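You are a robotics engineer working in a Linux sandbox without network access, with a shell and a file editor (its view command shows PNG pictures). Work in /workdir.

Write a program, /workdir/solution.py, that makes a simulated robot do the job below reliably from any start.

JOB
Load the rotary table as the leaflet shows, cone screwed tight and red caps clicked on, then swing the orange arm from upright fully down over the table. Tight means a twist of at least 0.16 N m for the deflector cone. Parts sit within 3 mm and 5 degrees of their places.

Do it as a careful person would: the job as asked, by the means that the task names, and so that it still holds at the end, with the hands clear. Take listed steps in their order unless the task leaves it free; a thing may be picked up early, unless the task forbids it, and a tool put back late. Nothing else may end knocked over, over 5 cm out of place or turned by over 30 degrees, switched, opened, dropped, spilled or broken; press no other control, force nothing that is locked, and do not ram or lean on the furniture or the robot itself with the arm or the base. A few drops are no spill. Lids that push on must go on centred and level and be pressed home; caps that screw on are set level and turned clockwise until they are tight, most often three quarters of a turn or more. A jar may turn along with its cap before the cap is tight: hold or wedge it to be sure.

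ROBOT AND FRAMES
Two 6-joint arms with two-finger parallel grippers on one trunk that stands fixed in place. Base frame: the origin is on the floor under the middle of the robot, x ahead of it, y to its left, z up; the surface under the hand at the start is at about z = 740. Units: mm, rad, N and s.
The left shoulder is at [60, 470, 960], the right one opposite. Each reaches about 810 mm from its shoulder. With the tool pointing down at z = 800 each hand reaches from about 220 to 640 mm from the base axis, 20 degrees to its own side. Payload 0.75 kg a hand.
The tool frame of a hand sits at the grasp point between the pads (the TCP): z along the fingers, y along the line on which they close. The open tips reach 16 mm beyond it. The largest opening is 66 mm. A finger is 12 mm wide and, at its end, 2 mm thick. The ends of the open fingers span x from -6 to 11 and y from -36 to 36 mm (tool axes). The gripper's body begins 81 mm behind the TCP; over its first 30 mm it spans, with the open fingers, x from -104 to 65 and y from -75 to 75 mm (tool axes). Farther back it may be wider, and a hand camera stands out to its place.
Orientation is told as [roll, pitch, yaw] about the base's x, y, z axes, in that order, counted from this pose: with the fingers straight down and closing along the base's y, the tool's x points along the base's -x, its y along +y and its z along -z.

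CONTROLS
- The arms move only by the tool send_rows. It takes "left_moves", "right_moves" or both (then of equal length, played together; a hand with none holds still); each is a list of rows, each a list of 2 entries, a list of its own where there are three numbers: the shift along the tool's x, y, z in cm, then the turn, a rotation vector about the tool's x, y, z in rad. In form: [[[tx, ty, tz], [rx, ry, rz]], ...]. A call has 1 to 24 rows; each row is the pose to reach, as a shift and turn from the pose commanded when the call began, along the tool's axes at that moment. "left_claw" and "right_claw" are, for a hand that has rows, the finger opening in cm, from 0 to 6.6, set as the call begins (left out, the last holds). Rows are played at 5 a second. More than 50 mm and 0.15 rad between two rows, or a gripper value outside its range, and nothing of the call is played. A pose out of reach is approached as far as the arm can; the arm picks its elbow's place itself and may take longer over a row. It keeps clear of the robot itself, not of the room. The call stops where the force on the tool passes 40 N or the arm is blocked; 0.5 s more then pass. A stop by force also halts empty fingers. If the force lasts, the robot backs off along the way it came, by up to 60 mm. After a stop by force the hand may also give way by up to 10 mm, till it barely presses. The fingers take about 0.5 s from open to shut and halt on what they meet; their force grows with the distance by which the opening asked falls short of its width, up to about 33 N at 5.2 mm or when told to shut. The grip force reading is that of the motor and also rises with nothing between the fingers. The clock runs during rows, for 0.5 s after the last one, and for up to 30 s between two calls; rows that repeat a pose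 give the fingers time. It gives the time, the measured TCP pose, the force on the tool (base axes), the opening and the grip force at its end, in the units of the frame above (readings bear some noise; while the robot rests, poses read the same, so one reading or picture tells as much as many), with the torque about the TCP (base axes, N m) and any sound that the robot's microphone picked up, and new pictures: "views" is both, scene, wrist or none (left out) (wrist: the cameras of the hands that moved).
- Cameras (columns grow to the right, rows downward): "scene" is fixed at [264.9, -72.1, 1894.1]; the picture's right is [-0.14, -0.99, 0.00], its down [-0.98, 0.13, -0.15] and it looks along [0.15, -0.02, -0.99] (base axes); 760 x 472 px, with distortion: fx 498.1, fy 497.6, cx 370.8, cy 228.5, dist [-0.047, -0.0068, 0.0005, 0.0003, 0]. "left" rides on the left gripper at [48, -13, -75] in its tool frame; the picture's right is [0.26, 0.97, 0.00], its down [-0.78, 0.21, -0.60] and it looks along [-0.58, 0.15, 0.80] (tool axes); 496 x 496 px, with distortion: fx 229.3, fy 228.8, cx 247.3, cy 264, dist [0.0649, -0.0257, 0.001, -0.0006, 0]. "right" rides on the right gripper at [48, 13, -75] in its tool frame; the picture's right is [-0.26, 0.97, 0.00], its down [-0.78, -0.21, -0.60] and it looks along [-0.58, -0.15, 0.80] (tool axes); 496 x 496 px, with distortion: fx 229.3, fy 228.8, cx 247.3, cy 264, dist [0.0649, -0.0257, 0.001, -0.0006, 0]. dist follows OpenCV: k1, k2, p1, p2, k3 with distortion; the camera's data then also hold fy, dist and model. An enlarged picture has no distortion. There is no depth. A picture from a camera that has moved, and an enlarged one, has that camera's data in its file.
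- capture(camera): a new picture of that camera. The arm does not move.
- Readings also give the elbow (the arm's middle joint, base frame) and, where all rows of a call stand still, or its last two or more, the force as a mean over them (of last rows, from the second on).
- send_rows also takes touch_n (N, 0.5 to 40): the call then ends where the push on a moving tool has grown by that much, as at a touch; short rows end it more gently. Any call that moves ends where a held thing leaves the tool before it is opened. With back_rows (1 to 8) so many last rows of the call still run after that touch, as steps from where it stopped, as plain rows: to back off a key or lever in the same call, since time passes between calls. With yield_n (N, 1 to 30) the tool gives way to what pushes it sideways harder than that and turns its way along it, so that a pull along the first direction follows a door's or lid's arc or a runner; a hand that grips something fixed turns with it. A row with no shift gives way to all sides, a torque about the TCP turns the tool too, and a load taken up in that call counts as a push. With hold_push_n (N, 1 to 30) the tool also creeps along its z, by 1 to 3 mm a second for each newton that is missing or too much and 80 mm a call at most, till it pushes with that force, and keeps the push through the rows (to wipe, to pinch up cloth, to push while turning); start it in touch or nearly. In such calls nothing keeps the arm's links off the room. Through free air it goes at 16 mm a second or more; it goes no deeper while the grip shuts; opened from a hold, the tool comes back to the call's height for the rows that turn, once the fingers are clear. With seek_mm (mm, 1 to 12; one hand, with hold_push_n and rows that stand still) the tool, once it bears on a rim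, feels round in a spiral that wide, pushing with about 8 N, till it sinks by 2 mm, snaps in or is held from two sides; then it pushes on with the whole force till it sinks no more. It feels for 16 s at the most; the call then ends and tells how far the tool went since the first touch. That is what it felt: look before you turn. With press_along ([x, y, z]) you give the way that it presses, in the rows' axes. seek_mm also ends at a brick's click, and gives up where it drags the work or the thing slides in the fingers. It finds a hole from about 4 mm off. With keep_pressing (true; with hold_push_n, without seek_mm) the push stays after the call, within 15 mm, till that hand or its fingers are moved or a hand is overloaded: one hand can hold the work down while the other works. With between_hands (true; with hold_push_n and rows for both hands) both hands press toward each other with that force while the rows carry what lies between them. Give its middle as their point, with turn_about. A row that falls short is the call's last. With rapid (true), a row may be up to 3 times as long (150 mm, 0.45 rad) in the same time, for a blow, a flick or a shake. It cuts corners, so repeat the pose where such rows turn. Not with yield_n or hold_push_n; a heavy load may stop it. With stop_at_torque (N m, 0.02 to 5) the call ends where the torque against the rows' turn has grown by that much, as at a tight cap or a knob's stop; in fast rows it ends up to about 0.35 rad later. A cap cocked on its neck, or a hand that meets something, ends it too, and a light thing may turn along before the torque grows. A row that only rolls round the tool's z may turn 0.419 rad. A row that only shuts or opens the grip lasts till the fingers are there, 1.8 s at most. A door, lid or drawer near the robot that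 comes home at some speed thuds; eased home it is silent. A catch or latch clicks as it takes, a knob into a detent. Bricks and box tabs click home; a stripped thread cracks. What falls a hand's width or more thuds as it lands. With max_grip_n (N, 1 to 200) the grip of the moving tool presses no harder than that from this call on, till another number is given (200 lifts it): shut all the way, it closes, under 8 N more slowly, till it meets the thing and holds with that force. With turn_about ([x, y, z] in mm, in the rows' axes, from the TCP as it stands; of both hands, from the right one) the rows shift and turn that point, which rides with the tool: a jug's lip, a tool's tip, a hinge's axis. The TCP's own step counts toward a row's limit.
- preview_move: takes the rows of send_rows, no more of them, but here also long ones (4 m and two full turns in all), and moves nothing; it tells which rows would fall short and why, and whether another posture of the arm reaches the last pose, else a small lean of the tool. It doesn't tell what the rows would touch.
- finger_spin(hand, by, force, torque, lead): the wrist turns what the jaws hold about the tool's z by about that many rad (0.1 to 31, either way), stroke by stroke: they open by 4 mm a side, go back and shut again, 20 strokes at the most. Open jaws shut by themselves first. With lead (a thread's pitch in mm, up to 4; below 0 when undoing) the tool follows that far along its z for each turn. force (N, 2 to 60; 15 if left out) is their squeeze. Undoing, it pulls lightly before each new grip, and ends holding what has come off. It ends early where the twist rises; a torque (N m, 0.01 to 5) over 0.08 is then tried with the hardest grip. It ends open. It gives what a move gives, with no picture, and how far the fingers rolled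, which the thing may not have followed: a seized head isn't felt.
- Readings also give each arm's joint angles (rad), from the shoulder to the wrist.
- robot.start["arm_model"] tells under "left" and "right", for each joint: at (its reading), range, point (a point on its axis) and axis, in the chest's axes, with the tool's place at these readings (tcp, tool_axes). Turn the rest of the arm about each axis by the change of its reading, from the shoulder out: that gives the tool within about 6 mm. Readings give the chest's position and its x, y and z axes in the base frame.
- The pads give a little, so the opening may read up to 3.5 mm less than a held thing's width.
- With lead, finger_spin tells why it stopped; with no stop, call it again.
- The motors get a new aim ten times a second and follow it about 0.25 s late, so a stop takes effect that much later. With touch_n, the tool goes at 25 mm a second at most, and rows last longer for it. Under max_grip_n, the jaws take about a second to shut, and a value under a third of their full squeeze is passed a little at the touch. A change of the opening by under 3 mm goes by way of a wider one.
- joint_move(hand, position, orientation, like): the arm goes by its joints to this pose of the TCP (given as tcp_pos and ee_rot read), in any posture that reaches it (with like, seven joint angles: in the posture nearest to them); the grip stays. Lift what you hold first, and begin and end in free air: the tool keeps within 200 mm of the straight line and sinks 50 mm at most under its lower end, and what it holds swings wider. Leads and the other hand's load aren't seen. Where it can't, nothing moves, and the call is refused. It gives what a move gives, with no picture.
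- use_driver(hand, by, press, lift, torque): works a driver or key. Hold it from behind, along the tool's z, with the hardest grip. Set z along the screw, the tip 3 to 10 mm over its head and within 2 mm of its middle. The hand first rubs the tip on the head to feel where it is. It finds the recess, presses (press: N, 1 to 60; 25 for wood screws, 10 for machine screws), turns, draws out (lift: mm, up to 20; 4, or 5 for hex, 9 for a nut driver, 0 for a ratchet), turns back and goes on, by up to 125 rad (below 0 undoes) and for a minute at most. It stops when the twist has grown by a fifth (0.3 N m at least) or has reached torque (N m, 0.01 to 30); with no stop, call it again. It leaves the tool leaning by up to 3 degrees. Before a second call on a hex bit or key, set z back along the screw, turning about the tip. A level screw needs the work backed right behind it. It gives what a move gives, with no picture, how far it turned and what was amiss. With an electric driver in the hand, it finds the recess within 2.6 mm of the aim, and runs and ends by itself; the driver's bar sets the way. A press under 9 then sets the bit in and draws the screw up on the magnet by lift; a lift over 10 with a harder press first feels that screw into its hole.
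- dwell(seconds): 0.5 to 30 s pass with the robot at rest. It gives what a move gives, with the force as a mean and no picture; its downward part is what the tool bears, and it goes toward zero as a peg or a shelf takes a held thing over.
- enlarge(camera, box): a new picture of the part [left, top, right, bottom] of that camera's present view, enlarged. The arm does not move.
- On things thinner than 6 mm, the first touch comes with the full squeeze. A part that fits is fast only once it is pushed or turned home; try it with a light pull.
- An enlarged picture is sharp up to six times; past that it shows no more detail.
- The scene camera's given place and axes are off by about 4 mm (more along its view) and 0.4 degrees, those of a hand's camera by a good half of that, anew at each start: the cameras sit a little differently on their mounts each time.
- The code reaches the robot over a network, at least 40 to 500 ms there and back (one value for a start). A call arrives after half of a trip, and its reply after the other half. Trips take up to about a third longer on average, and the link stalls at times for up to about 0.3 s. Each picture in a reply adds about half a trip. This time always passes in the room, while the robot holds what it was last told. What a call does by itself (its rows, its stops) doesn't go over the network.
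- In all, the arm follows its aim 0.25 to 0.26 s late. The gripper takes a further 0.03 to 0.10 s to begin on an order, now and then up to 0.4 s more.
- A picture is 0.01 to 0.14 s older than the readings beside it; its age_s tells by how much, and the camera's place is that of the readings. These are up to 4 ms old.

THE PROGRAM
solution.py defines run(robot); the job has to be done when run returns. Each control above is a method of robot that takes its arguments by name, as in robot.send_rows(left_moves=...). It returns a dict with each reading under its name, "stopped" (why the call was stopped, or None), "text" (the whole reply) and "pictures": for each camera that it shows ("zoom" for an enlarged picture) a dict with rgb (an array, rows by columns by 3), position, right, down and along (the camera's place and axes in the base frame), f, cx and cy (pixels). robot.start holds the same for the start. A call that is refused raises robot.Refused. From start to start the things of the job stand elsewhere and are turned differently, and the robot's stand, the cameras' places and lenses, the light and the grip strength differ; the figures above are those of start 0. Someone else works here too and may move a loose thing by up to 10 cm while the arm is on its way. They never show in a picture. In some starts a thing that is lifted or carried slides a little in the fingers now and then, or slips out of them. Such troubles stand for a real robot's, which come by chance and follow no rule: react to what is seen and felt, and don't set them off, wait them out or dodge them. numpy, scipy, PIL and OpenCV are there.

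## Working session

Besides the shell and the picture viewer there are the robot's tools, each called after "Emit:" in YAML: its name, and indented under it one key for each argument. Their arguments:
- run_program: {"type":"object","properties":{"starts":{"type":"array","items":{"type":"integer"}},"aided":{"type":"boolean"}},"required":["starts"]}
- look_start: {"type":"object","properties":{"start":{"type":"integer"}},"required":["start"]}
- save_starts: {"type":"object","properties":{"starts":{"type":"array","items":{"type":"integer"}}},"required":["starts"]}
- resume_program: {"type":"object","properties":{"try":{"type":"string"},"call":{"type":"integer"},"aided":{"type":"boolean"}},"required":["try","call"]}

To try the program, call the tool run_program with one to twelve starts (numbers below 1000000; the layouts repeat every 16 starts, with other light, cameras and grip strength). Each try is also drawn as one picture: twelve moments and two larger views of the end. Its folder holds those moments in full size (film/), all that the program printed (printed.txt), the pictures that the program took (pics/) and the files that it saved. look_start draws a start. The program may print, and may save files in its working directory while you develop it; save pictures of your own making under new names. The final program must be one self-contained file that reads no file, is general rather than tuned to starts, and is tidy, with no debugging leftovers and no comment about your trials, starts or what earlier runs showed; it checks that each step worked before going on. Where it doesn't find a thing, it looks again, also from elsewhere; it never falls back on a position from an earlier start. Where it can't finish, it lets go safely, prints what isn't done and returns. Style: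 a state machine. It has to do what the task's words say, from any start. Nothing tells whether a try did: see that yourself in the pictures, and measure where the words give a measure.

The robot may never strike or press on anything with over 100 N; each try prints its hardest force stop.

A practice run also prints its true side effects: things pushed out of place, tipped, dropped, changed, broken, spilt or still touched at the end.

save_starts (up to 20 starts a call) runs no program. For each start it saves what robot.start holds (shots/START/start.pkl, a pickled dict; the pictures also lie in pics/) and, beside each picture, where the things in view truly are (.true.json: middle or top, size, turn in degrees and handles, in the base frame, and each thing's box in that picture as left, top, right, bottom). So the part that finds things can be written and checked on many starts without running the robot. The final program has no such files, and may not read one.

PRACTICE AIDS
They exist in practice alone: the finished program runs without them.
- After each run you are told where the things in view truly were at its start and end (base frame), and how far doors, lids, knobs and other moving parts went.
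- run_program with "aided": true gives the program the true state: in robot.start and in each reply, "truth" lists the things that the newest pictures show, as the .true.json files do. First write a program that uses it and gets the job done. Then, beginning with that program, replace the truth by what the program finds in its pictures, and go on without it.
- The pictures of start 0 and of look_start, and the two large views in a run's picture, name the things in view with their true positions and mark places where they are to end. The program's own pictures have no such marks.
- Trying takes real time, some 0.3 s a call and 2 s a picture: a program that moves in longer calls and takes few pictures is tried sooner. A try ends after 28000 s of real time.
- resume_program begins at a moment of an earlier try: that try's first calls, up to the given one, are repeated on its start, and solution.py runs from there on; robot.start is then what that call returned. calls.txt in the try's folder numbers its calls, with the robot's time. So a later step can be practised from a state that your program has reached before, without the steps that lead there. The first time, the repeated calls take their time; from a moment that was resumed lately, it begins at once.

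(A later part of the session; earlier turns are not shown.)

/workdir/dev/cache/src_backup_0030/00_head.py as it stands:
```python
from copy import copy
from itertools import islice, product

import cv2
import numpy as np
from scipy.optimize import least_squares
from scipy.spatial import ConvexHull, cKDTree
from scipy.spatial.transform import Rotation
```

```bash
cd /workdir; cat src/00_head.py src/20_edges.py src/65_looking.py
```

```text
from copy import copy
from itertools import groupby, islice, product, takewhile

import cv2
import numpy as np
from scipy.optimize import differential_evolution, least_squares
from scipy.spatial import ConvexHull, cKDTree
from scipy.spatial.transform import Rotation
# ---------------------------------------------------------------- pictures and edge fitting


class View:
    """A picture with its lens; eye is the camera's pose as the robot reports it."""

    def __init__(self, picture):
        self.rgb = np.asarray(picture["rgb"]).astype(np.float32)
        self.size = np.array(self.rgb.shape[1::-1])
        self.focal = np.array([picture["f"], picture.get("fy", picture["f"])], float)
        self.centre = np.array([picture["cx"], picture["cy"]], float)
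        self.dist = np.array(picture.get("dist", np.zeros(5)), float)
        axes = np.array([picture["right"], picture["down"], picture["along"]], float).T
        self.eye = pose(rot(rotvec(axes)), picture["position"])
        self.layers = {}
        self.fingers = []  # hulls, in the camera's axes, of the fingers that are in the picture
        self.free = np.ones(self.rgb.shape[:2], np.float32)  # 0 where known things account for the picture

    def pixels(self, points):
        """Pixels of points given in the camera's axes."""
        xy = points[..., :2] / np.maximum(points[..., 2:], 1.0)
        if self.dist.any():
            k1, k2, p1, p2, k3 = self.dist
            x, y = xy[..., 0], xy[..., 1]
            r2 = np.minimum(x * x + y * y, 2.8)
            gain = 1 + r2 * (k1 + r2 * (k2 + r2 * k3))
            xy = np.stack([x * gain + 2 * p1 * x * y + p2 * (r2 + 2 * x * x),
                           y * gain + p1 * (r2 + 2 * y * y) + 2 * p2 * x * y], -1)
        return xy * self.focal + self.centre

    def rays(self, pixels):
        """Directions, in the camera's axes, of the given pixels."""
        pixels = np.atleast_2d(np.asarray(pixels, float))
        rays = np.c_[(pixels - self.centre) / self.focal, np.ones(len(pixels))]
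        for _ in range(8 if self.dist.any() else 0):
            rays[:, :2] += (pixels - self.pixels(rays)) / self.focal
        return rays

    def inside(self, pixels, margin=0):
        return ((pixels >= margin) & (pixels <= self.size - 1 - margin)).all(-1)

    def layer(self, name):
        """The picture as one of the quantities in which edges are sought."""
        if name not in self.layers:
            if name == "tone":
                image = 40 * np.log(self.rgb + 25)
            else:
                red, green, blue = np.moveaxis(self.rgb, 2, 0)
                image = {"blue": blue - red, "yellow": (red + green) / 2 - blue,
                         "red": red - (green + blue) / 2}[name]
                image = 60 * image / (self.rgb.max(2) + 25)
            self.layers[name] = cv2.GaussianBlur(image, (0, 0), 0.6)
        return self.layers[name]

    def slants(self, shrink):
        """The direction of the edge at each pixel of the shrunk picture, as cosine and sine of twice its angle."""
        if shrink not in self.layers:
            image = cv2.resize(self.layer("tone"), None, fx=1 / shrink, fy=1 / shrink, interpolation=cv2.INTER_AREA)
            x, y = (cv2.Sobel(image, cv2.CV_32F, *order) / 8 for order in ((1, 0), (0, 1)))
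            xx, yy, xy = (x * x).mean(2), (y * y).mean(2), (x * y).mean(2)
            shading = sum(g * cv2.GaussianBlur(g, (0, 0), 1.5) for g in (x, y)).mean(2)
            sharp = np.clip(3 - 3 * shading / (xx + yy + 1e-6), 0, 1)
            total = xx + yy + 0.3 + 3 * np.median(xx + yy) + 0.12 * cv2.dilate(xx + yy, np.ones((3, 3)))
            self.layers[shrink] = cv2.GaussianBlur(np.dstack([xx - yy, 2 * xy]) * (sharp / total)[..., None], (0, 0), 0.6)
        return self.layers[shrink]

    def free_slants(self, shrink):
        if ("free", shrink) not in self.layers:
            slants = self.slants(shrink)
            free = cv2.resize(self.free, slants.shape[1::-1], interpolation=cv2.INTER_AREA)
            self.layers["free", shrink] = slants * free[..., None]
        return self.layers["free", shrink]

    def blotted(self, bodies, strokes=()):
        """A copy in which these convex bodies and strokes of world points count as accounted for."""
        view = copy(self)
        view.free = self.free.copy()
        view.layers = {name: layer for name, layer in self.layers.items() if not isinstance(name, tuple)}
        for points, solid in [(points, True) for points in bodies] + [(points, False) for points in strokes]:
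            points = apply(inverse(self.eye), points)
            points = points[points[:, 2] > 0.55 * np.linalg.norm(points, axis=1)]
            if len(points) < 2:
                continue
            pixels = np.round(self.pixels(points)).astype(np.int32)
            width = int(np.clip(2.5 * self.focal[0] / points[:, 2].mean(), 2, 40))
            if solid:
                pixels = cv2.convexHull(pixels)
                cv2.fillConvexPoly(view.free, pixels, 0)
            cv2.polylines(view.free, [pixels], len(pixels) > 2, 0, width)
        return view


def sample(image, pixels):
    pixels = pixels.astype(np.float32)
    return cv2.remap(image, pixels[..., 0], pixels[..., 1], cv2.INTER_LINEAR,
                     borderMode=cv2.BORDER_REPLICATE)


class Hull:
    """A convex body, kept as its corners and its faces' planes."""

    def __init__(self, corners, planes=None):
        self.corners = np.asarray(corners, float)
        if planes is None:
            planes = np.unique(ConvexHull(self.corners).equations.round(5), axis=0)
        self.planes = planes

    def moved(self, t):
        return Hull(apply(t, self.corners), self.planes @ inverse(t))

    def distance(self, points):
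        return (points @ self.planes[:, :3].T + self.planes[:, 3]).max(-1)

    def hides(self, eye, points, margin=0.0):
        """Which of the points lie behind or in the body, seen from the eye."""
        start = self.planes[:, :3] @ eye + self.planes[:, 3] - margin
        slope = (points - eye) @ self.planes[:, :3].T
        cut = -start / np.where(np.abs(slope) < 1e-9, 1e-9, slope)
        enter = np.where(slope < 0, cut, 0).max(1)
        return enter < np.where(slope < 0, 1, cut).min(1, initial=1)


def box(x, y, z):
    return Hull([(a, b, c) for a in x for b in y for c in z])


def circle(radius, z=0.0, count=12, phase=0.0):
    angle = phase + np.arange(count) * 2 * np.pi / count
    return np.c_[radius * np.cos(angle), radius * np.sin(angle), np.full(count, z)]


def drum(radius, low, high):
    return Hull(np.vstack([circle(radius * 1.02, low), circle(radius * 1.02, high)]))


class Edges:
    """Points on a thing's edges, each with a tangent, a layer to look in and a sense.

    Sense 1 says that the layer rises towards the side given by `across`; 0 leaves it open.
    """

    def __init__(self, points, tangents, across=None, sense=0, layer="tone", weight=1.0):
        count = len(points)
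        self.points, self.tangents = np.asarray(points, float), np.asarray(tangents, float)
        self.across = np.zeros((count, 3)) if across is None else np.asarray(across, float)
        self.sense = np.broadcast_to(sense, count)
        self.layer = np.broadcast_to(layer, count)
        self.weight = np.broadcast_to(weight, count)

    def fields(self):
        return self.points, self.tangents, self.across, self.sense, self.layer, self.weight

    def only(self, keep):
        return Edges(*(field[keep] for field in self.fields()))

    def moved(self, t):
        turn = t[:3, :3].T
        return Edges(apply(t, self.points), self.tangents @ turn, self.across @ turn,
                     self.sense, self.layer, self.weight)

    @staticmethod
    def join(items):
        return Edges(*(np.concatenate(f) for f in zip(*(item.fields() for item in items))))


def rim(radius, z, step, **look):
    points = circle(radius, z, max(12, int(2 * np.pi * radius / step)))
    outward = unit(points * [1, 1, 0])
    return Edges(points, np.cross(UP, outward), outward, **look)


def line(a, b, step, across=(0, 0, 0), **look):
    a, b = np.asarray(a, float), np.asarray(b, float)
    count = max(1, int(round(np.linalg.norm(b - a) / step)))
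    points = a + (np.arange(count)[:, None] + 0.5) / count * (b - a)
    return Edges(points, np.tile(unit(b - a), (count, 1)), np.tile(across, (count, 1)), **look)


def in_picture(view, edges, placed, hulls=(), margin=3):
    """The edges that the camera sees, in its axes, with their pixels and normals."""
    edges = edges.moved(placed)
    pixels = view.pixels(edges.points)
    keep = view.inside(pixels, margin) & (edges.points[:, 2] > 10)
    for hull in hulls:
        keep &= ~hull.hides(np.zeros(3), edges.points, 0.8)
    edges, pixels = edges.only(keep), pixels[keep]
    tangents = view.pixels(edges.points + 0.1 * edges.tangents) - pixels
    stretch = 10 * np.linalg.norm(tangents, axis=1) * edges.points[:, 2] / view.focal[0]
    edges.weight = edges.weight * np.minimum(stretch + 0.05, 1)
    normals = unit(tangents)[:, ::-1] * [1, -1]
    side = ((view.pixels(edges.points + 0.1 * edges.across) - pixels) * normals).sum(1)
    return edges, pixels, normals * np.where(side < 0, -1, 1)[:, None]


def find_edges(view, edges, pixels, normals, reach):
    """For each edge point, the offset along its normal to the picture's edge, and its contrast."""
    steps = np.arange(-reach - 1.5, reach + 1.6, 0.5)
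    spots = pixels[:, None] + steps[None, :, None] * normals[:, None]
    along = (normals[:, ::-1] * [1, -1])[:, None]
    slope = np.zeros((len(pixels), len(steps) - 4))
    for name in set(edges.layer):
        rows = edges.layer == name
        profile = sum(sample(view.layer(name), spots[rows] + k * along[rows]) for k in (-1, 0, 1)) / 3
        change = (profile[:, 4:] - profile[:, :-4]) / 2
        sense = edges.sense[rows, None]
        if change.ndim == 3:
            signed = change.mean(2) * sense
            change = np.where(signed >= 0, np.sqrt((change ** 2).mean(2)), signed)
        else:
            change = np.where(sense == 0, np.abs(change), change * sense)
        slope[rows] = change
    before, here, after = slope[:, :-2], slope[:, 1:-1], slope[:, 2:]
    where = steps[3:-3]
    peaks = np.where((here >= before) & (here > after), np.maximum(here, 0), 0)
    best = (np.sqrt(peaks) * np.exp(-0.5 * (where / (0.8 * reach)) ** 2)).argmax(1)
    pick = np.arange(len(best)), best
    bend = np.minimum(before[pick] - 2 * here[pick] + after[pick], -1e-6)
    return where[best] + np.clip(0.25 * (before[pick] - after[pick]) / bend, -0.3, 0.3), peaks[pick]


class Fit:
    """A thing's pose in the camera's axes, and how well the picture bears it out."""

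    def __init__(self, placed, share=0.0, count=0, spread=None):
        self.placed, self.share, self.count = placed, share, count
        self.spread = np.eye(6) * 1e6 if spread is None else spread


def fit_edges(view, outline, placed, sigma, reaches, hulls=(), prior=None):
    """Moves a pose until the edges outline(eye) lie on those of the picture.

    sigma tells how far the pose may be from the prior: three shifts and three turns, in its axes.
    """
    prior = placed if prior is None else prior
    stiffness = np.diag(1 / np.asarray(sigma, float) ** 2)
    for reach in reaches:
        edges, pixels, normals = in_picture(view, outline(inverse(placed)[:3, 3]), placed, hulls)
        if len(pixels) < 12:
            return Fit(placed)
        offset, contrast = find_edges(view, edges, pixels, normals, reach)
        trust = edges.weight * contrast ** 2 / (contrast ** 2 + 1.0)
        axes, arms = prior[:3, :3].T, edges.points - placed[:3, 3]
        motions = [np.broadcast_to(a, arms.shape) for a in axes] + [np.cross(a, arms) for a in axes]
        slopes = np.stack([((view.pixels(edges.points + 1e-3 * m) - pixels) * normals).sum(1)
                           for m in motions], 1) * 1e3
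        away = np.r_[axes @ (placed[:3, 3] - prior[:3, 3]), axes @ rotvec(placed[:3, :3] @ axes)]
        step, noise = np.zeros(6), max(0.5, 0.25 * reach)
        for scale in (2.5, 1.5, 1.0, 1.0):
            weight = trust / (1 + ((offset - slopes @ step) / (scale * noise)) ** 2) ** 2 / noise ** 2
            weight = weight * min(0.5, 60 / len(weight))
            normal = slopes.T @ (slopes * weight[:, None]) + stiffness
            step = np.linalg.solve(normal, slopes.T @ (weight * offset) - stiffness @ away)
        placed = pose(rot(step[3:] @ axes) @ placed[:3, :3], placed[:3, 3] + step[:3] @ axes)
    agree = trust * np.exp(-0.5 * ((offset - slopes @ step) / 0.7) ** 2)
    return Fit(placed, agree.sum() / edges.weight.sum(), agree.sum(), np.linalg.inv(normal))


def doubled(normals):
    return np.c_[normals[:, 0] ** 2 - normals[:, 1] ** 2, 2 * normals[:, 0] * normals[:, 1]]


def slide(view, outline, start, span, grain, hulls=(), count=1, axes=np.eye(3)[:2]):
    """Slides a thing along two axes, up to span from a world pose; its best places as (score, pose).

    grain is the size in mm of the finest detail that is heeded.
    """
    placed = inverse(view.eye) @ start
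    edges, pixels, normals = in_picture(view, outline(inverse(placed)[:3, 3]), placed, hulls, -150)
    if len(pixels) < 12:
        return []
    anchor = edges.points.mean(0)
    shrink = max(1, int(round(grain * view.focal[0] / anchor[2])))
    slants = view.free_slants(shrink)
    level = np.array([view.pixels(anchor + axis) for axis in axes @ view.eye[:3, :3]]) - view.pixels(anchor)
    reach = np.minimum(np.ceil(span * np.abs(level).sum(0) / shrink), 400).astype(int) + 1
    cells = np.round((pixels + 0.5) / shrink - 0.5).astype(int)
    low, size = cells.min(0), np.ptp(cells, axis=0) + 1
    kernel = np.zeros((size[1], size[0], 2), np.float32)
    np.add.at(kernel, tuple((cells - low).T[::-1]), doubled(normals) * (edges.weight / edges.weight.sum())[:, None])
    window = cv2.warpAffine(slants, np.c_[np.eye(2), reach - low], (size + 2 * reach).tolist(), flags=cv2.INTER_NEAREST)
    score = cv2.matchTemplate(window, kernel, cv2.TM_CCORR)
    rows, columns = np.nonzero((score >= cv2.dilate(score, np.ones((5, 5)))) & (score > 0.05))
    shifts = (np.c_[columns, rows] - reach) * shrink @ np.linalg.inv(level)
    values = score[rows, columns] * (np.abs(shifts).max(1, initial=0) <= span)
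    return [(values[k], shifted(start, shifts[k] @ axes)) for k in np.argsort(-values)[:count] if values[k] > 0]


def support(view, outline, placed, grain, hulls=()):
    """How well the picture's edges run along those of a thing at a world pose, from 0 to 1.

    Edges of all directions and on all sides have to agree. None where too little of the thing is in sight.
    """
    placed = inverse(view.eye) @ placed
    whole = outline(inverse(placed)[:3, 3])
    edges, pixels, normals = in_picture(view, whole, placed, hulls)
    if len(pixels) < 12:
        return None
    weights = edges.weight * sample(view.free, pixels[None])[0]
    share = len(pixels) / len(whole.points) * weights.sum() / edges.weight.sum()
    if share < 0.25:
        return None
    shrink = max(1, int(round(grain * view.focal[0] / edges.points[:, 2].mean())))
    slants = sample(view.slants(shrink), ((pixels + 0.5) / shrink - 0.5)[None])[0]
    directions = doubled(normals)
    _, cell = np.unique(np.round(pixels / (2 * shrink)) @ [1, 4096], return_inverse=True)
    weights = weights / np.maximum(np.bincount(cell, weights)[cell], 1.5)
    weights = weights / np.sqrt(np.maximum(directions @ directions.T, 0) ** 2 @ weights + 1e-6)
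    agreement, compass = (slants * directions).sum(1) * weights, circle(1, 0, 8)[:, :2].T
    groups = (np.ones((len(pixels), 1)), np.maximum(directions @ compass, 0),
              1.0 * ((pixels - np.average(pixels, 0, weights)) @ compass > 0))
    return np.mean([(agreement @ group / (weights @ group + 1e-6)).min() for group in groups]) * share ** 0.3
# ---------------------------------------------------------------- close looks from the hand

CLOSE_SCORE = 0.2


def spread_out(points, span):
    return (points[:, None] + circle(span, 0, 4)).reshape(-1, 3)


def turned_about(placed, turn, point):
    return pose(rot(turn), point) @ pose(None, -point) @ placed


def in_the_way(view, hulls, points):
    """The fingers and those of the hulls that hide any of the points, in the camera's axes."""
    return view.fingers + [hull.moved(inverse(view.eye)) for hull in hulls if hull.hides(view.eye[:3, 3], points).any()]


def best_fit(view, shape, starts, span, sigma, hulls, axes=None):
    """Slides a part round each start, level or with axes across the picture, and refines the best places."""
    plane = np.eye(3)[:2] if axes is None else view.eye[:3, :2].T
    hits = [hit for start in starts for hit in slide(view, shape.outline, start, span, 0.8, hulls, 2, plane)]
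    fits = [refine(view, shape, placed, sigma, hulls, 1.6, axes) for _, placed in sorted(hits, key=lambda hit: -hit[0])[:4]]
    return max(fits, key=lambda part: part.score, default=Part(shape, starts[0]))


def locate(arm, world, part, carried=(), span=14.0):
    """Looks for a resting part near where it is thought to be, then also higher up and askew. The part as seen, or None."""
    shape, region = part.shape, spread_out(part.cloud[::3], span)
    view = arm.look(region, 5.0)
    view = view if shape.colour == "red" else world.unexplained(view, part)
    hulls = in_the_way(view, [*world.knobs, *world.bulk, *world.solids(part), *carried], region)
    upright = abs(part.placed[2, 2]) > 0.99
    starts = [turned_about(part.placed, turn * UP, part.middle) for turn in (shape.phases if upright else (0, -0.15, 0.15))]
    seen = best_fit(view, shape, starts, span, at_rest(part.placed, 1.5, 0.02), hulls)
    note("locate", view, part, seen, hulls)
    if seen.score < 1.3 * CLOSE_SCORE:
        starts = [shifted(turned_about(start, turn, part.middle), rise * UP)
                  for start in starts[::2] for turn in [np.zeros(3), *circle(0.25, 0, 6)] for rise in (0, 10, 24)]
        askew = best_fit(view, shape, starts, span + 6, at_rest(part.placed, 5.0, 0.12), hulls)
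        note("askew", view, part, askew, hulls)
        seen = askew if askew.score > 1.2 * seen.score else seen
    return seen if seen.score > CLOSE_SCORE and (shape.colour != "red" or has_colour(view, shape, seen.placed, hulls)) else None


def pinched(shape, held):
    """A part's pose in the tool frame once the fingers have squeezed it square between them."""
    axis = unit(held[:3, 2] * [1, 0, 1])
    return pose(turn_between(held[:3, 2], axis) @ held[:3, :3], apply(held, shape.middle) * [1, 0, 1] - shape.height / 2 * axis)


def in_hand(view, shape, held):
    """The pose in the tool frame of a part that was held so but may have slid since, or None."""
    sigma, axes, best = [3, 1, 3, 0.02, 0.12, 0.02], view.tool[:3, :3], None
    axes = np.c_[np.cross(axes[:, 1], axes @ held[:3, 2]), axes[:, 1], axes @ held[:3, 2]]
    for span, pitches in ((4, [0]), (12, np.linspace(-0.6, 0.6, 9))):
        starts = [view.tool @ turned_about(held, [0, pitch, 0], PINCH) @ pose(about_z(phase))
                  for pitch in pitches for phase in shape.phases]
        seen = best_fit(view, shape, starts, span, sigma[:5] + [0.2], view.fingers, rot(rotvec(axes)))
        note("in hand", view, Part(shape, view.tool @ held), seen, view.fingers)
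        best = seen if best is None or seen.score > 1.1 * best.score else best
        if best.score > 1.5 * CLOSE_SCORE:
            break
    return inverse(view.tool) @ best.placed if best.score > 0.7 * CLOSE_SCORE else None


def table_offset(view, world, slot, part):
    """How far from its place the hand sees the rotary table round a slot; part is the one that is at or over it."""
    eye, guide = view.eye[:3, 3], slot.guide
    twins = [other for other in world.parts if gap(other.placed, guide.placed)[0] < 3]
    rings = RINGS.moved(world.table)
    rings = rings.only(~np.any([knob.hides(eye, rings.points, 0.8) for knob in world.knobs], axis=0))
    edges = Edges.join([rings, guide.shape.outline(apply(inverse(guide.placed), eye)).moved(guide.placed)])
    hulls = in_the_way(view, world.bulk + world.solids(*twins) + part.solids, edges.points)
    edges = edges.moved(inverse(slot.placed))
    scale = view.focal[0] / np.linalg.norm(eye - slot.placed[:3, 3])
    fit = fit_edges(view, lambda eye: edges, inverse(view.eye) @ slot.placed, [1.5, 1.5, 1.0, 0.004, 0.004, 0.004],
                    np.maximum(scale * np.array([2.4, 1.6, 1.0, 0.6, 0.5]), 1.5), hulls)
    offset = (view.eye @ fit.placed)[:3, 3] - slot.placed[:3, 3]
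    note("offset", view, edges, fit, hulls, offset)
    return offset if fit.share > 0.3 and fit.count > 25 and np.linalg.norm(offset) < 4 else np.zeros(3)


def on_slot(arm, world, part, slot):
    """Looks at a part that should sit in a slot. The part as seen there, seated or stuck higher up, or None."""
    shape, there = part.shape, Part(part.shape, slot.placed)
    region = np.vstack([spread_out(there.cloud[::3], 8.0), apply(slot.guide.placed, circle(34))])
    view = arm.look(region, 5.0)
    offset = table_offset(view, world, slot, there)
    below = [other for other in world.parts if gap(other.placed, slot.guide.placed)[0] < 3 and other.top < there.top]
    knobs = [knob for knob in world.knobs if shape is not CONE]
    hulls = in_the_way(view, knobs + world.bulk + world.solids(part, *below), there.cloud)
    starts = [shifted(slot.placed, offset + rise * UP) @ pose(about_z(phase))
              for rise in np.arange(-3, slot.entry + 3, 1.5) for phase in shape.phases]
    starts.sort(key=lambda placed: -(support(view, shape.outline, placed, 1.0, hulls) or 0))
    seen = max((refine(view, shape, placed, [0.4, 0.4, 2, 0.015, 0.015, 0.2], hulls, 1.2) for placed in starts[:3]),
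               key=lambda part: part.score)
    note("on slot", view, Part(shape, shifted(slot.placed, offset)), seen, hulls)
    seen.placed = shifted(seen.placed, -offset)
    return seen if seen.score > CLOSE_SCORE else None
```

```bash
cd /workdir; cat src/80_handling.py src/45_world.py
```

```text
# ---------------------------------------------------------------- handling parts

PAD_GIVE = 1.2  # by how much the opening reads less than the width of what is held
AIMS = np.array([(x, y, 0) for x, y in product(np.arange(-3.5, 3.6, 0.5), repeat=2)])


def aligned(tool, old, new, point=(0, 0, 0)):
    """The tool pose that stands to a part at new as it stood to it at old, turned no more than it must be."""
    turn = turn_between(old[:3, 2], new[:3, 2])
    return pose(turn @ tool[:3, :3], apply(new, point) + turn @ (tool[:3, 3] - apply(old, point)))


def holds(arm, width):
    return abs(arm.width + PAD_GIVE - width) < 3.0


def close_on(arm, tool, away, width, force=200.0, slack=1.8):
    """Brings the open fingers in to a tool pose and shuts them on what should be of that width."""
    arm.come_to(shifted(tool, away), shifted(tool, 0.5 * away), point=PINCH, slack=np.array([slack, slack, 6.0]))
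    arm.come_to(tool, point=PINCH, slack=slack, speed=45.0)
    note("at", apply(arm.tool(), PINCH) - apply(tool, PINCH))
    if (apply(arm.tool(), PINCH) - apply(tool, PINCH)) @ unit(away) > 4.5:
        raise Trouble("the fingers met something on the way in")
    arm.grip(force)
    if not holds(arm, width):
        raise Trouble(f"the fingers shut to {arm.width:.0f} mm, not on the {width:.0f} mm expected")


def best_aim(misses):
    """Where, from the middle of a slot as it was seen, the way in is most likely to be found after these misses."""
    def chance(spots):
        return np.exp(-(np.linalg.norm(AIMS[:, None] - np.reshape(spots, (-1, 3)), axis=-1) / 1.9) ** 4)

    belief = np.exp(-(AIMS ** 2).sum(1) / 3) * np.prod(1 - 0.7 * chance(misses), axis=1)
    return AIMS[np.argmax(chance(AIMS) @ belief)]


def insert(arm, slot, tool, held, misses):
    """Touches down lightly with a held part until it finds the way into its slot, and presses it home. True if it got there."""
    def off():
        note("off", (arm.tool() @ held)[:3, 3] - foot, arm.read("force"), arm.width)
        return (arm.tool() @ held)[:3, 3] - foot

    foot, arm.link.heard = (tool @ held)[:3, 3], ""
    for _ in range(3):
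        mouth = shifted(tool, best_aim(misses) + slot.entry * UP)
        arm.come_to(shifted(mouth, 10 * UP), shifted(mouth, 3.5 * UP), point=held[:3, 3], slack=np.array([1.3, 1.3, 9.0]))
        note("halt", (arm.tool() @ held)[:3, 3] - foot, best_aim(misses))
        arm.move(shifted(mouth, -5 * UP), speed=22.0, push=(-1.5 * UP, foot), rest=1)
        there = off()
        if there[2] < slot.entry - 3:
            break
        misses.append(there * [1, 1, 0])
    if there[2] >= slot.entry - 3 or np.linalg.norm(there[:2]) > 5:
        return False
    arm.move(shifted(tool, 0.7 * there * [1, 1, 0]), speed=40.0)
    for force in slot.push + np.array([0, 4, 8, 14]):
        arm.press(force, foot)
        if off()[2] < 1.5 and (slot.shape is not CAP or "snap" in arm.link.heard):
            return True
    return False


def set_down(arm, tool, held):
    arm.move(shifted(tool, 8 * UP), speed=60.0)
    arm.move(shifted(tool, -1.5 * UP), speed=25.0, push=(-1.5 * UP, (tool @ held)[:3, 3]), rest=1)


# ---------------------------------------------------------------- screwing the cone on

SCREW_GRIP = Grip(CONE, 9.0, 0.0, -PINCH[0])
SCREW_OPENING = 48.0
STROKE = 2.6  # the wrist turns from this far to one side to as far to the other
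PITCH = 1.25
FIRM_TWIST = 0.3  # what the wrist must read, its own friction included, for the cone to be tight for sure


def wound_back(arm, table, height):
    """The tool pose, with the wrist turned back, at which to grip the cone when its foot is at a height; or None."""
    for spin in SPINS[::8]:
        q = arm.joints(table @ pose(None, height * UP) @ spin @ inverse(SCREW_GRIP.held))
        if q is not None:
            return arm.tool(np.r_[q[:5], -STROKE])
    return None


def stroke(arm):
    """Turns the gripped cone clockwise, in small steps once it resists. True if it is tight before the wrist has to go back."""
    wary, firm = 0, 0
    for _ in range(60):
        left = STROKE - arm.q[5]
        if firm == 2 or left < (0.1 if not wary else -0.25):
            break
        stopped = arm.roll(0.045, 0.025) if wary else arm.roll(min(left, 2.7), 0.12, stop_at_torque=0.12)
        if stopped and "torque" not in stopped:
            raise Trouble(stopped)
        twist = arm.read("wrist_torque")[2]
        note("twist", arm.q[5], twist, bool(stopped), arm.tool()[:3, 3], arm.read("force"))
        wary = 3 if stopped or twist > 0.16 else max(wary - 1, 0)
        firm = firm + 1 if twist >= FIRM_TWIST else 0
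    return firm == 2


def tighten(arm, table, height):
    """Screws the cone down, stroke by stroke, from a height. The hand starts and ends open."""
    for rise in [PICK_RISE] + [6.0] * 6:
        close_on(arm, wound_back(arm, table, height), rise * UP, SCREW_GRIP.width, 22.0, 1.2)
        arm.press(2.0, table[:3, 3])
        tight = stroke(arm)
        height = max(height - PITCH * STROKE / np.pi, HUB_TOP)
        arm.let_go(SCREW_OPENING)
        if tight:
            return
        arm.roll(-STROKE - arm.q[5], 0.4)
    raise Trouble("the cone does not get tight")


# ---------------------------------------------------------------- swinging the lever

LEVER_OPENING = 50.0
LEVER_DOWN = np.radians(87.0)
LEVER_AIM = np.radians(93.0)  # a little past its stop


def on_handle(world, angle, spin, lean):
    """The tool pose that pinches the handle; the handle can pivot between the fingers, which changes the lean."""
    return world.lever(angle) @ spin @ pose(hand_axes(0.0, lean), 178 * UP) @ pose(None, -PINCH * [1, 1, 0.5])


def plan_swing(arm, world, start):
    """The best way to take the lever down from an angle, as (cost, tool poses); or None."""
    angles = np.linspace(start, LEVER_AIM, 13)
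    fixed = world.obstacles("lever").points
    rooms = [Obstacles([fixed, apply(world.lever(angle), BAR_CLOUD)], DISC_Z) for angle in angles]

    def cost(k, spin, lean):
        tool = on_handle(world, angles[k], spin, lean)
        away = -60 * tool[:3, 2] * (k in (0, 12))
        effort = max(strain(arm.joints(tool)), strain(arm.joints(shifted(tool, away))))
        room = room_along(arm, rooms[k], tool, away, LEVER_OPENING if away.any() else 22.0) if effort < np.inf else 0
        return effort + max(12 - room, 0) / 2 + 2 * abs(tool[2, 2] + 0.45) if room >= LEAST_ROOM else np.inf

    choices = []
    for spin in SPINS:
        first, last = ([(cost(k, spin, lean), lean) for lean in np.arange(-2.0, 2.1, 0.2)] for k in (0, 12))
        choices += [(a + b + abs(end - begin) + 4 * abs(spin[1, 0]), spin, begin, end)
                    for (a, begin), (b, end) in product(first, last) if a + b < np.inf and abs(end - begin) < 1.7]
    for total, spin, begin, end in sorted(choices, key=lambda choice: choice[0])[:60]:
        leans = np.linspace(begin, end, 13)
        tools = [on_handle(world, angle, spin, lean) for angle, lean in zip(angles, leans)]
        if (all(cost(k, spin, leans[k]) < np.inf for k in range(1, 12))
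                and np.abs(np.diff([arm.joints(tool) for tool in tools], axis=0)).max() < 0.5):
            return total, tools
    return None


def lever_outline(eye):
    nozzle = pose(about_y(-np.pi / 2), [0, 0, 140])
    bar = [line([x, y, 25], [x, y, 154], 3.0, weight=0.5) for x, y in product((-11.5, 11.5), repeat=2)
           if (eye[0] * x > 130) != (eye[1] * y > 130)]
    return Edges.join([HANDLE.outline(eye), NOZZLE.outline(apply(inverse(nozzle), eye)).moved(nozzle)] + bar)


def lever_angle(view, world):
    """How far down the lever is in a picture, or None where it does not show."""
    def score(angle):
        return support(view, lever_outline, world.lever(angle), 1.0, view.fingers) or 0.0

    rough = max(np.radians(np.arange(-3, 94, 0.5)), key=score)
    fit = fit_edges(view, lever_outline, inverse(view.eye) @ world.lever(rough), [0.7, 0.7, 0.7, 0.003, 0.03, 0.003],
                    (6, 4, 3, 2, 2), view.fingers)
    bar = (inverse(world.table) @ view.eye @ fit.placed)[:3, 2]
    note("lever", view, fit, np.degrees([rough, np.arctan2(-bar[0], bar[2])]), score(rough))
    return np.arctan2(-bar[0], bar[2]) if fit.share > 0.25 else None
# ---------------------------------------------------------------- what is where


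class Part:
    """A part with its pose in the world; slot is its place on the rotary table once it is there."""

    def __init__(self, shape, placed, score=0.0):
        self.shape, self.placed, self.score = shape, placed, score
        self.slot = None

    @property
    def middle(self):
        return apply(self.placed, self.shape.middle)

    @property
    def cloud(self):
        return apply(self.placed, self.shape.cloud)

    @property
    def hull(self):
        return self.shape.hull.moved(self.placed)

    @property
    def solids(self):
        return [solid.moved(self.placed) for solid in self.shape.solids]

    @property
    def top(self):
        return self.placed[2, 3] + self.shape.height

    @property
    def tilt(self):
        return np.arccos(np.clip(self.placed[2, 2], -1, 1))


class Slot:
    """A place for a part. On the rotary table, guide is what it goes into or onto, and entry the height
    above the place at which it begins to do so. push is the force that seats it."""

    def __init__(self, shape, placed, guide=None, entry=0.0, push=2.0, cost=0.0):
        self.shape, self.placed, self.guide, self.entry, self.push, self.cost = shape, placed, guide, entry, push, cost


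def job_steps(table):
    """The places on the rotary table, step by step as in the leaflet."""
    def ring(shapes, z, guides, push):
        return [Slot(shape, table @ pose(None, place + z * UP), guide, guide.top - DISC_Z - z, push)
                for shape, place, guide in zip(shapes, SOCKETS, guides)]

    sockets, arbors = ([Part(shape, table @ pose(None, place + z * UP)) for place in SOCKETS] for shape, z in ((SOCKET, 0), (ARBOR, 1)))
    gears = [LARGE_GEAR if colour == "blue" else SMALL_GEAR for colour in RING_COLOUR]
    return [[Slot(CONE, table @ pose(None, THREAD_TOP * UP), Part(HUB, table), STUD_TOP - THREAD_TOP, 3.0)],
            ring([ARBOR] * 6, 1.0, sockets, 5.0), ring(gears, 26.0, arbors, 4.0), ring([CAP] * 6, 43.0, arbors, 14.0)]


class World:
    """The rotary table, the fixtures round it and the parts."""

    def __init__(self, table):
        self.table = table
        self.steps = job_steps(table)
        self.fixtures = []
        self.parts = []
        self.border = None  # a prism round all that stood on the bench at first
        self.refuted = []  # what seemed a part from afar and was none from close by
        self.clouds = {"table": apply(table, TABLE_CLOUD), "lever": apply(self.lever(0.0), LEVER_CLOUD)}
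        self.knobs = [hull.moved(table) for hull in TABLE_KNOBS]
        self.bulk = [hull.moved(table) for hull in TABLE_BULK]
        self.strokes = [apply(table, points) for points in TABLE_STROKES]

    def lever(self, angle):
        """The lever's pose when it is swung down by an angle."""
        return self.table @ pose(about_y(-angle), HINGE)

    def add_fixture(self, fixture, placed):
        self.fixtures.append((fixture, placed))
        self.clouds[fixture.name] = apply(placed, fixture.cloud)
        self.knobs += [hull.moved(placed) for hull in fixture.knobs]
        self.bulk += [hull.moved(placed) for hull in fixture.bulk]
        self.strokes += [apply(placed, points) for points in fixture.strokes]

    def mark_border(self):
        points = self.obstacles().points
        points = points[points[:, 2] < BENCH_Z + 15] * [1, 1, 0]
        self.border = Hull(np.vstack([points + 500 * UP, points - 500 * UP]))

    def unexplained(self, view, *without):
        """The picture with all that is known blotted out."""
        return view.blotted([hull.corners for hull in self.knobs + self.solids(*without)], self.strokes)

    def solids(self, *without):
        return [solid for part in self.parts if part not in without for solid in part.solids]

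    def obstacles(self, *without, floor=BENCH_Z):
        return Obstacles([cloud for name, cloud in self.clouds.items() if name not in without]
                         + [part.cloud for part in self.parts if part not in without], floor)

    def around(self, part, placed):
        """The obstacles for a hand that takes or leaves a part at a pose."""
        lowest = apply(placed, part.shape.cloud)[:, 2].min()
        floor = self.floor(apply(placed, part.shape.middle))
        return self.obstacles(part, floor=lowest if lowest < floor + 6 else floor)

    def floor(self, point):
        """The height of the surface at a point."""
        local = apply(inverse(self.table), point)[:2]
        if np.linalg.norm(local) < DISC_RADIUS:
            return DISC_Z
        if (np.abs(local) < PLATE).all():
            return DISC_Z + PLATE_TOP
        for fixture, placed in self.fixtures:
            if (np.abs(apply(inverse(placed), point)[:2]) < fixture.half).all():
                return BENCH_Z + fixture.floor
        return BENCH_Z

    def is_bare(self, point, eye):
        """Whether the bench itself lies open at a point, as seen from the eye."""
        return self.floor(point) == BENCH_Z and not any(hull.hides(eye, point[None])[0] for hull in self.bulk[len(TABLE_BULK):])

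    def has_room_for(self, part):
        """Whether a part could be there: clear of all sockets, or standing in one."""
        return all(knob.distance(part.cloud).min() > -1.5 or np.linalg.norm((knob.corners.mean(0) - part.middle)[:2]) < 3
                   for knob in self.knobs)

    def replace(self, old, new):
        self.parts[self.parts.index(old)] = new

    def loose(self, shape=None):
        return [part for part in self.parts if part.slot is None and shape in (None, part.shape)]

    def steps_done(self):
        filled = {part.slot for part in self.parts}
        return next((k for k, step in enumerate(self.steps) if not filled.issuperset(step)), len(self.steps))

    def open_slots(self):
        """The empty places of the first step that is not done yet."""
        filled = {part.slot for part in self.parts}
        return [slot for step in self.steps[self.steps_done():][:1] for slot in step if slot not in filled]

    def missing(self):
        """The shapes of which fewer are known than the job needs."""
        return [shape for shape, count in NEEDED.items() if sum(part.shape is shape for part in self.parts) < count]
```

```bash
cd /workdir; cat src/90_job.py
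```

```text
# ---------------------------------------------------------------- the job

MOST_TROUBLES = 30
MOST_MOVES = 90
MOST_ATTEMPTS = 4
AIR_FLOOR = BENCH_Z + 20.0


class Job:
    """The state machine. Each state is a method that returns the next state, or None at the end."""

    def __init__(self, robot):
        self.link = Link(robot)
        self.overhead = Overhead(self.link)
        self.arms = [Arm(self.link, side) for side in ("right", "left")]
        self.world = self.planner = None
        self.arm = None  # the arm that is out of its park
        self.move = None  # what it is about
        self.held = None  # the pose of the part in its tool frame
        self.reach = None  # where it takes or leaves that part
        self.way_out = None  # the tool pose to back off to, while the hand is among things
        self.slot = None  # where the part is being put
        self.attempts, self.misses = 0, []  # at putting it there, and where it touched down in vain
        self.surveys, self.moves, self.troubles = 0, 0, 0
        self.squares = []  # those still to be searched from the hands
        self.inspected = 0  # how many steps have been seen to be done
        self.tight = False
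        self.lever = 0.0

    def step(self, state):
        try:
            return state()
        except Trouble as trouble:
            print(f"{state.__name__}: {trouble}")
            self.troubles += 1
            if state == self.give_up:
                return self.report
            return self.give_up if self.troubles > MOST_TROUBLES else self.recover

    # Helpers

    def use(self, arm):
        """Parks the arm that is out, unless it is this one."""
        if self.arm not in (None, arm):
            travel(self.arm, self.world.obstacles(floor=AIR_FLOOR), PARK[self.arm.side], FULL_OPENING)
        self.arm = arm

    def go(self, arm, q, opening):
        self.use(arm)
        travel(arm, self.world.obstacles(floor=AIR_FLOOR), q, opening)

    def bring_eye(self, points):
        """Brings a hand to where its camera sees the points. False if none can get there."""
        obstacles = self.world.obstacles(floor=BENCH_Z + 40)
        choices = [(share - np.linalg.norm(arm.tool(q)[:3, 3] - points.mean(0)) / 800 + 0.1 * (arm is self.arm), arm, q)
                   for arm in self.planner.arms
                   for q, share in islice(viewpoints(arm, points, obstacles, self.world.bulk, self.surveys), 40)]
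        if choices:
            self.go(*max(choices, key=lambda choice: choice[0])[1:], FULL_OPENING)
        return bool(choices)

    def back_off(self):
        if self.way_out is not None:
            way_out, self.way_out = self.way_out, None
            self.arm.move(way_out, rest=1)

    def leave(self):
        """Lets go of the part and backs off."""
        self.arm.let_go(self.reach.opening)
        self.held = None
        self.back_off()

    def look_at_held(self, points=()):
        """Sees that the part is still in the fingers, and how. The picture also shows the points."""
        arm, shape = self.arm, self.move.part.shape
        if not holds(arm, self.move.grip.width):
            raise Trouble(f"the {shape.name} has left the fingers")
        view = arm.look(np.vstack([spread_out(apply(arm.tool() @ self.held, shape.cloud[::3]), 10.0), *points]), 3.0)
        seen = in_hand(view, shape, self.held)
        self.held = self.held if seen is None else seen
        return view

    def cone(self):
        return next((part for part in self.world.parts if part.shape is CONE and part.slot), None)

    # Finding things

    def prepare(self):
        for arm in self.arms:
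            arm.jump(PARK[arm.side])
        world = World(self.overhead.find_table([arm.lens for arm in self.arms]))
        self.overhead.find_fixtures(world)
        find_parts(world, self.overhead.areas(world))
        world.mark_border()
        self.world, self.planner = world, Planner(world, [])
        self.squares = search_squares(world, self.overhead.eye[:3, 3])
        return self.calibrate

    def calibrate(self):
        for arm in self.arms[::-1]:
            if arm not in self.planner.arms:
                self.use(arm)
                if calibrate(arm, self.world):
                    self.planner.arms.append(arm)
        if not self.planner.arms:
            raise Trouble("no hand has seen the rotary table")
        return self.choose

    def survey(self):
        """From overhead: forgets the loose parts that are gone and seeks those that are missing."""
        self.use(None)
        areas = self.overhead.areas(self.world)
        for part in self.world.loose():
            if is_gone(part, [view for view, _, _ in areas], self.world):
                self.world.parts.remove(part)
        find_parts(self.world, areas)
        self.squares = search_squares(self.world, self.overhead.eye[:3, 3])
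        self.surveys += 1
        return self.choose

    def sweep(self):
        """From a hand: searches the next square for the missing parts."""
        middle, points = self.squares.pop(0)
        if self.bring_eye(points):
            view = self.arm.look(middle + box((-SQUARE - 20, SQUARE + 20), (-SQUARE - 20, SQUARE + 20), (0, 30)).corners)
            find_parts(self.world, [(view, middle, (SQUARE, SQUARE))])
        return self.choose

    def inspect(self):
        """From overhead: sees that the parts of the last step are all in their places. In doubt a hand looks too."""
        world = self.world
        self.use(None)
        view = self.overhead.look(apply(world.table, circle(135)))
        for part in [part for part in world.parts if part.slot in world.steps[self.inspected]]:
            if is_gone(part, [view], world) and self.bring_eye(part.cloud) and not on_slot(self.arm, world, part, part.slot):
                print(f"inspect: the {part.shape.name} has left its place")
                world.parts.remove(part)
                return self.survey
        self.inspected += 1
        return self.choose

    def choose(self):
        self.move = self.slot = None
        if self.cone() and not self.tight:
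            return self.screw
        if self.inspected < self.world.steps_done():
            return self.inspect
        if not self.world.open_slots():
            return self.swing
        if self.world.missing() and self.squares:
            return self.sweep
        self.moves += 1
        self.move = self.planner.next_move() if self.moves <= MOST_MOVES else None
        if not self.move:
            self.world.refuted.clear()
            self.planner.settled.clear()
            self.troubles += MOST_TROUBLES // 3
            raise Trouble("none of the parts that are due can be found and taken")
        return self.approach

    # Moving a part

    def approach(self):
        """Goes over the part and looks at it closely."""
        move, world = self.move, self.world
        self.go(move.arm, move.pick.hover, move.pick.opening)
        part, seen = move.part, locate(move.arm, world, move.part)
        if seen is None:
            print(f"approach: the {part.shape.name} is not where it was seen")
            self.planner.setbacks.append(move.grip)
            world.parts.remove(part)
            world.refuted += [part] if part.score < SURE_SCORE else []
            return self.survey
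        world.replace(part, seen)
        tool = aligned(move.pick.tool, part.placed, seen.placed, part.shape.middle)
        change = np.linalg.norm(apply(tool, PINCH) - apply(move.pick.tool, PINCH)) + 20 * gap(tool, move.pick.tool)[1]
        if move.arm.joints(tool) is None or change > 8:
            return self.choose
        room = room_along(move.arm, world.around(seen, seen.placed), tool, move.pick.away, move.pick.opening, -9)
        if change > 1.5 and room < min(move.pick.room, LEAST_ROOM) - 1:
            return self.choose
        move.part, self.reach = seen, Reach(move.arm, tool, move.pick.away, move.pick.opening, room, move.pick.cost)
        return self.pick

    def pick(self):
        arm, part, reach = self.arm, self.move.part, self.reach
        self.way_out, self.attempts = shifted(reach.tool, reach.away), 0
        close_on(arm, reach.tool, reach.away, self.move.grip.width)
        self.held = pinched(part.shape, inverse(arm.tool()) @ part.placed)
        self.back_off()
        return self.push if self.move.push else self.carry

    def push(self):
        """Pushes a part with the arbor that is held, aiming by a look at both. After that the part has to be found anew."""
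        arm, world, push, width = self.arm, self.world, self.move.push, self.move.grip.width
        obstacles, lift = world.obstacles(self.move.part, floor=AIR_FLOOR), PUSH_RISE * UP
        travel(arm, obstacles, arm.joints(shifted(push.tools[0], lift)), width, ARBOR.hull.moved(self.held))
        self.look_at_held()
        seen = locate(arm, world, push.part, Part(ARBOR, arm.tool() @ self.held).solids) or push.part
        error = (seen.middle - push.part.middle) * [1, 1, 0] + (push.tools[0] @ (push.grip.held - self.held))[:3, 3]
        world.parts.remove(push.part)
        obstacles = world.obstacles(self.move.part, floor=world.floor(seen.middle))
        for share in (1.0, 0.7, 0.4, 0.0):
            start, end = (shifted(tool, share * error) for tool in push.tools)
            room = leeway(arm, obstacles, (start, end), lift, width, ARBOR.hull.moved(self.held))
            note("push", error, share, room, push.shift)
            if room > -0.5 and (1 - share) * np.linalg.norm(error) < 4:
                self.way_out = shifted(start, lift)
                arm.come_to(self.way_out, shifted(start, 0.5 * lift), point=self.held[:3, 3], slack=np.array([1.5, 1.5, 6.0]))
                arm.come_to(start, point=self.held[:3, 3], slack=2.0, speed=40.0)
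                note("at", (arm.tool() @ self.held - start @ self.held)[:3, 3])
                self.way_out = shifted(blend(start, end, 0.8), lift)
                arm.move(end, speed=20.0, rest=1)
                note("at", (arm.tool() @ self.held - end @ self.held)[:3, 3])
                self.back_off()
                break
        return self.carry

    def carry(self):
        arm, part, width = self.arm, self.move.part, self.move.grip.width
        slots = [slot for slot in self.world.open_slots() if slot.shape is part.shape] if self.move.slot.guide else [self.move.slot]
        place = self.planner.best_place(arm, part, self.held, width, slots if self.attempts < MOST_ATTEMPTS else [])
        if not place:
            self.planner.setbacks.append(self.move.grip)
            return self.put_back
        _, slot, reach = place
        if slot not in slots:
            self.planner.setbacks.append(self.move.grip)
        self.slot = None
        travel(arm, self.world.obstacles(part, floor=AIR_FLOOR), reach.hover, width, part.shape.hull.moved(self.held))
        self.slot, self.reach, self.misses = slot, reach, []
        return self.aim

    def aim(self):
        """Looks at the part in the fingers, and at its slot, and sets the aim by both."""
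        arm, shape, slot, reach = self.arm, self.move.part.shape, self.slot, self.reach
        view = self.look_at_held(apply(slot.guide.placed, circle(30)) if slot.guide else ())
        offset = table_offset(view, self.world, slot, Part(shape, view.tool @ self.held)) if slot.guide else 0
        tool = aligned(reach.tool, reach.tool @ self.held, shifted(slot.placed, offset))
        distance, angle = gap(tool, reach.tool)
        if angle > 0.12 or distance > 9 or arm.joints(tool) is None:
            self.moves += 1
            return self.carry if self.moves <= MOST_MOVES else self.give_up
        self.reach = Reach(arm, tool, reach.away, reach.opening, reach.room, reach.cost)
        return self.place

    def place(self):
        arm, slot, reach = self.arm, self.slot, self.reach
        self.way_out = shifted(reach.tool, reach.away)
        self.attempts += 1
        if not slot.guide:
            set_down(arm, reach.tool, self.held)
        elif not insert(arm, slot, reach.tool, self.held, self.misses):
            print(f"place: the {slot.shape.name} did not go home")
            self.back_off()
            return self.aim if self.attempts < MOST_ATTEMPTS else self.carry
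        self.leave()
        return self.check

    def put_back(self):
        """Returns a part for which there is no place to where it came from."""
        part = self.move.part
        self.slot, self.reach = Slot(part.shape, part.placed), self.move.pick
        travel(self.arm, self.world.obstacles(part, floor=AIR_FLOOR), self.reach.hover, self.arm.width, part.shape.hull.moved(self.held))
        return self.place

    def check(self):
        """Looks at the part that was let go. One that is not home counts as loose."""
        slot, part = self.slot, Part(self.slot.shape, self.slot.placed, SURE_SCORE)
        self.world.replace(self.move.part, part)
        self.move.part, self.slot = part, None
        seen = on_slot(self.arm, self.world, part, slot) if slot.guide else None
        if seen and ("snap" in self.link.heard if slot.shape is CAP else abs(seen.placed[2, 3] - slot.placed[2, 3]) < 2.5):
            part.slot = slot
            return self.choose
        seen = seen or locate(self.arm, self.world, part)
        if slot.guide or not seen:
            print(f"check: the {slot.shape.name} is not where it was put")
        if not seen:
            self.world.parts.remove(part)
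            return self.survey
        self.world.replace(part, seen)
        return self.survey if self.move.push else self.choose

    # The cone and the lever

    def screw(self):
        cone, table = self.cone(), self.world.table
        height = cone.placed[2, 3] - DISC_Z
        tools = [(wound_back(arm, table, height + PICK_RISE), arm) for arm in self.planner.arms if wound_back(arm, table, HUB_TOP) is not None]
        hover, arm = next((found for found in tools if found[0] is not None), (None, None))
        if arm is None:
            raise Trouble("no arm reaches over the cone")
        self.go(arm, arm.joints(hover), SCREW_OPENING)
        self.way_out = hover
        tighten(arm, table, height)
        self.way_out = pose(arm.tool()[:3, :3], hover[:3, 3])
        self.back_off()
        seen = on_slot(arm, self.world, cone, cone.slot)
        if seen is None or seen.placed[2, 3] > DISC_Z + HUB_TOP + 2:
            raise Trouble("the cone is not screwed down")
        cone.placed, self.tight, self.inspected = table @ pose(None, HUB_TOP * UP), True, 1
        return self.choose

    def swing(self):
        plans = [(*plan, arm) for arm in self.planner.arms if (plan := plan_swing(arm, self.world, self.lever))]
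        if not plans:
            raise Trouble("no arm can swing the orange arm")
        _, tools, arm = min(plans, key=lambda plan: plan[0])
        ways_out = [shifted(tool, -60 * tool[:3, 2]) for tool in tools]
        self.go(arm, arm.joints(ways_out[0]), LEVER_OPENING)
        self.way_out = ways_out[0]
        close_on(arm, tools[0], -60 * tools[0][:3, 2], 2 * HANDLE.radius, 18.0)
        arm.follow([arm.joints(tool) for tool in tools[1:]], 60.0, rest=2)
        note("swung", arm.link.readings["stopped"], arm.read("force"), arm.width, apply(inverse(self.world.lever(np.pi / 2)) @ arm.tool(), PINCH))
        self.way_out = shifted(arm.tool(), -60 * arm.tool()[:3, 2])
        arm.let_go(LEVER_OPENING)
        self.back_off()
        return self.gauge

    def gauge(self):
        """Measures how far down the lever is, from the hand or else from overhead."""
        angle = lever_angle(self.arm.look(), self.world)
        self.world.clouds["lever"] = np.vstack([apply(self.world.lever(a), LEVER_CLOUD)
                                                for a in (np.linspace(0, np.pi / 2, 9) if angle is None else [angle])])
        if angle is None:
            self.use(None)
            angle = lever_angle(self.overhead.look(self.world.clouds["lever"]), self.world)
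        if angle is None:
            raise Trouble("the orange arm is not to be seen")
        self.lever, self.world.clouds["lever"] = angle, apply(self.world.lever(angle), LEVER_CLOUD)
        if angle < LEVER_DOWN:
            raise Trouble("the orange arm is not fully down")
        return self.finish

    # Ways to end, or to go on after trouble

    def recover(self):
        if self.world is None:
            return self.prepare
        if self.move:
            self.planner.setbacks.append(self.move.grip)
        if self.held is not None and not holds(self.arm, self.move.grip.width):
            self.held = None
        if self.held is None and self.arm and self.arm.opening == 0:
            self.arm.let_go(max(self.arm.width + 10, self.reach.opening if self.move else 0))
        self.back_off()
        if self.held is not None:
            self.attempts += 1
            return self.carry
        if not self.planner.arms:
            return self.calibrate
        return self.check if self.slot else self.survey if self.world.open_slots() else self.choose

    def give_up(self):
        """Sets down what is held, lets go and draws back."""
        if self.world and self.held is not None and holds(self.arm, self.move.grip.width):
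            self.back_off()
            self.attempts = MOST_ATTEMPTS
            state = self.carry
            while self.held is not None and state != self.give_up:
                state = state()
        if self.arm:
            self.arm.let_go(self.arm.width + 10)
            self.back_off()
        return self.finish

    def finish(self):
        try:
            self.use(None)
        except Trouble as trouble:
            print(f"finish: {trouble}")
        return self.report

    def report(self):
        placed = [part.shape for part in self.world.parts if part.slot] if self.world else []
        undone = [f"{count - placed.count(shape)} of {count} {shape.name} not in place"
                  for shape, count in NEEDED.items() if placed.count(shape) < count]
        undone += ["cone not screwed tight"] * (not self.tight) + ["orange arm not swung down"] * (not self.lever >= LEVER_DOWN)
        print("Not done: " + "; ".join(undone) if undone else "The table is loaded and the orange arm is down.")


def run(robot):
    job = Job(robot)
    state = job.prepare
    while state:
        state = job.step(state)
```

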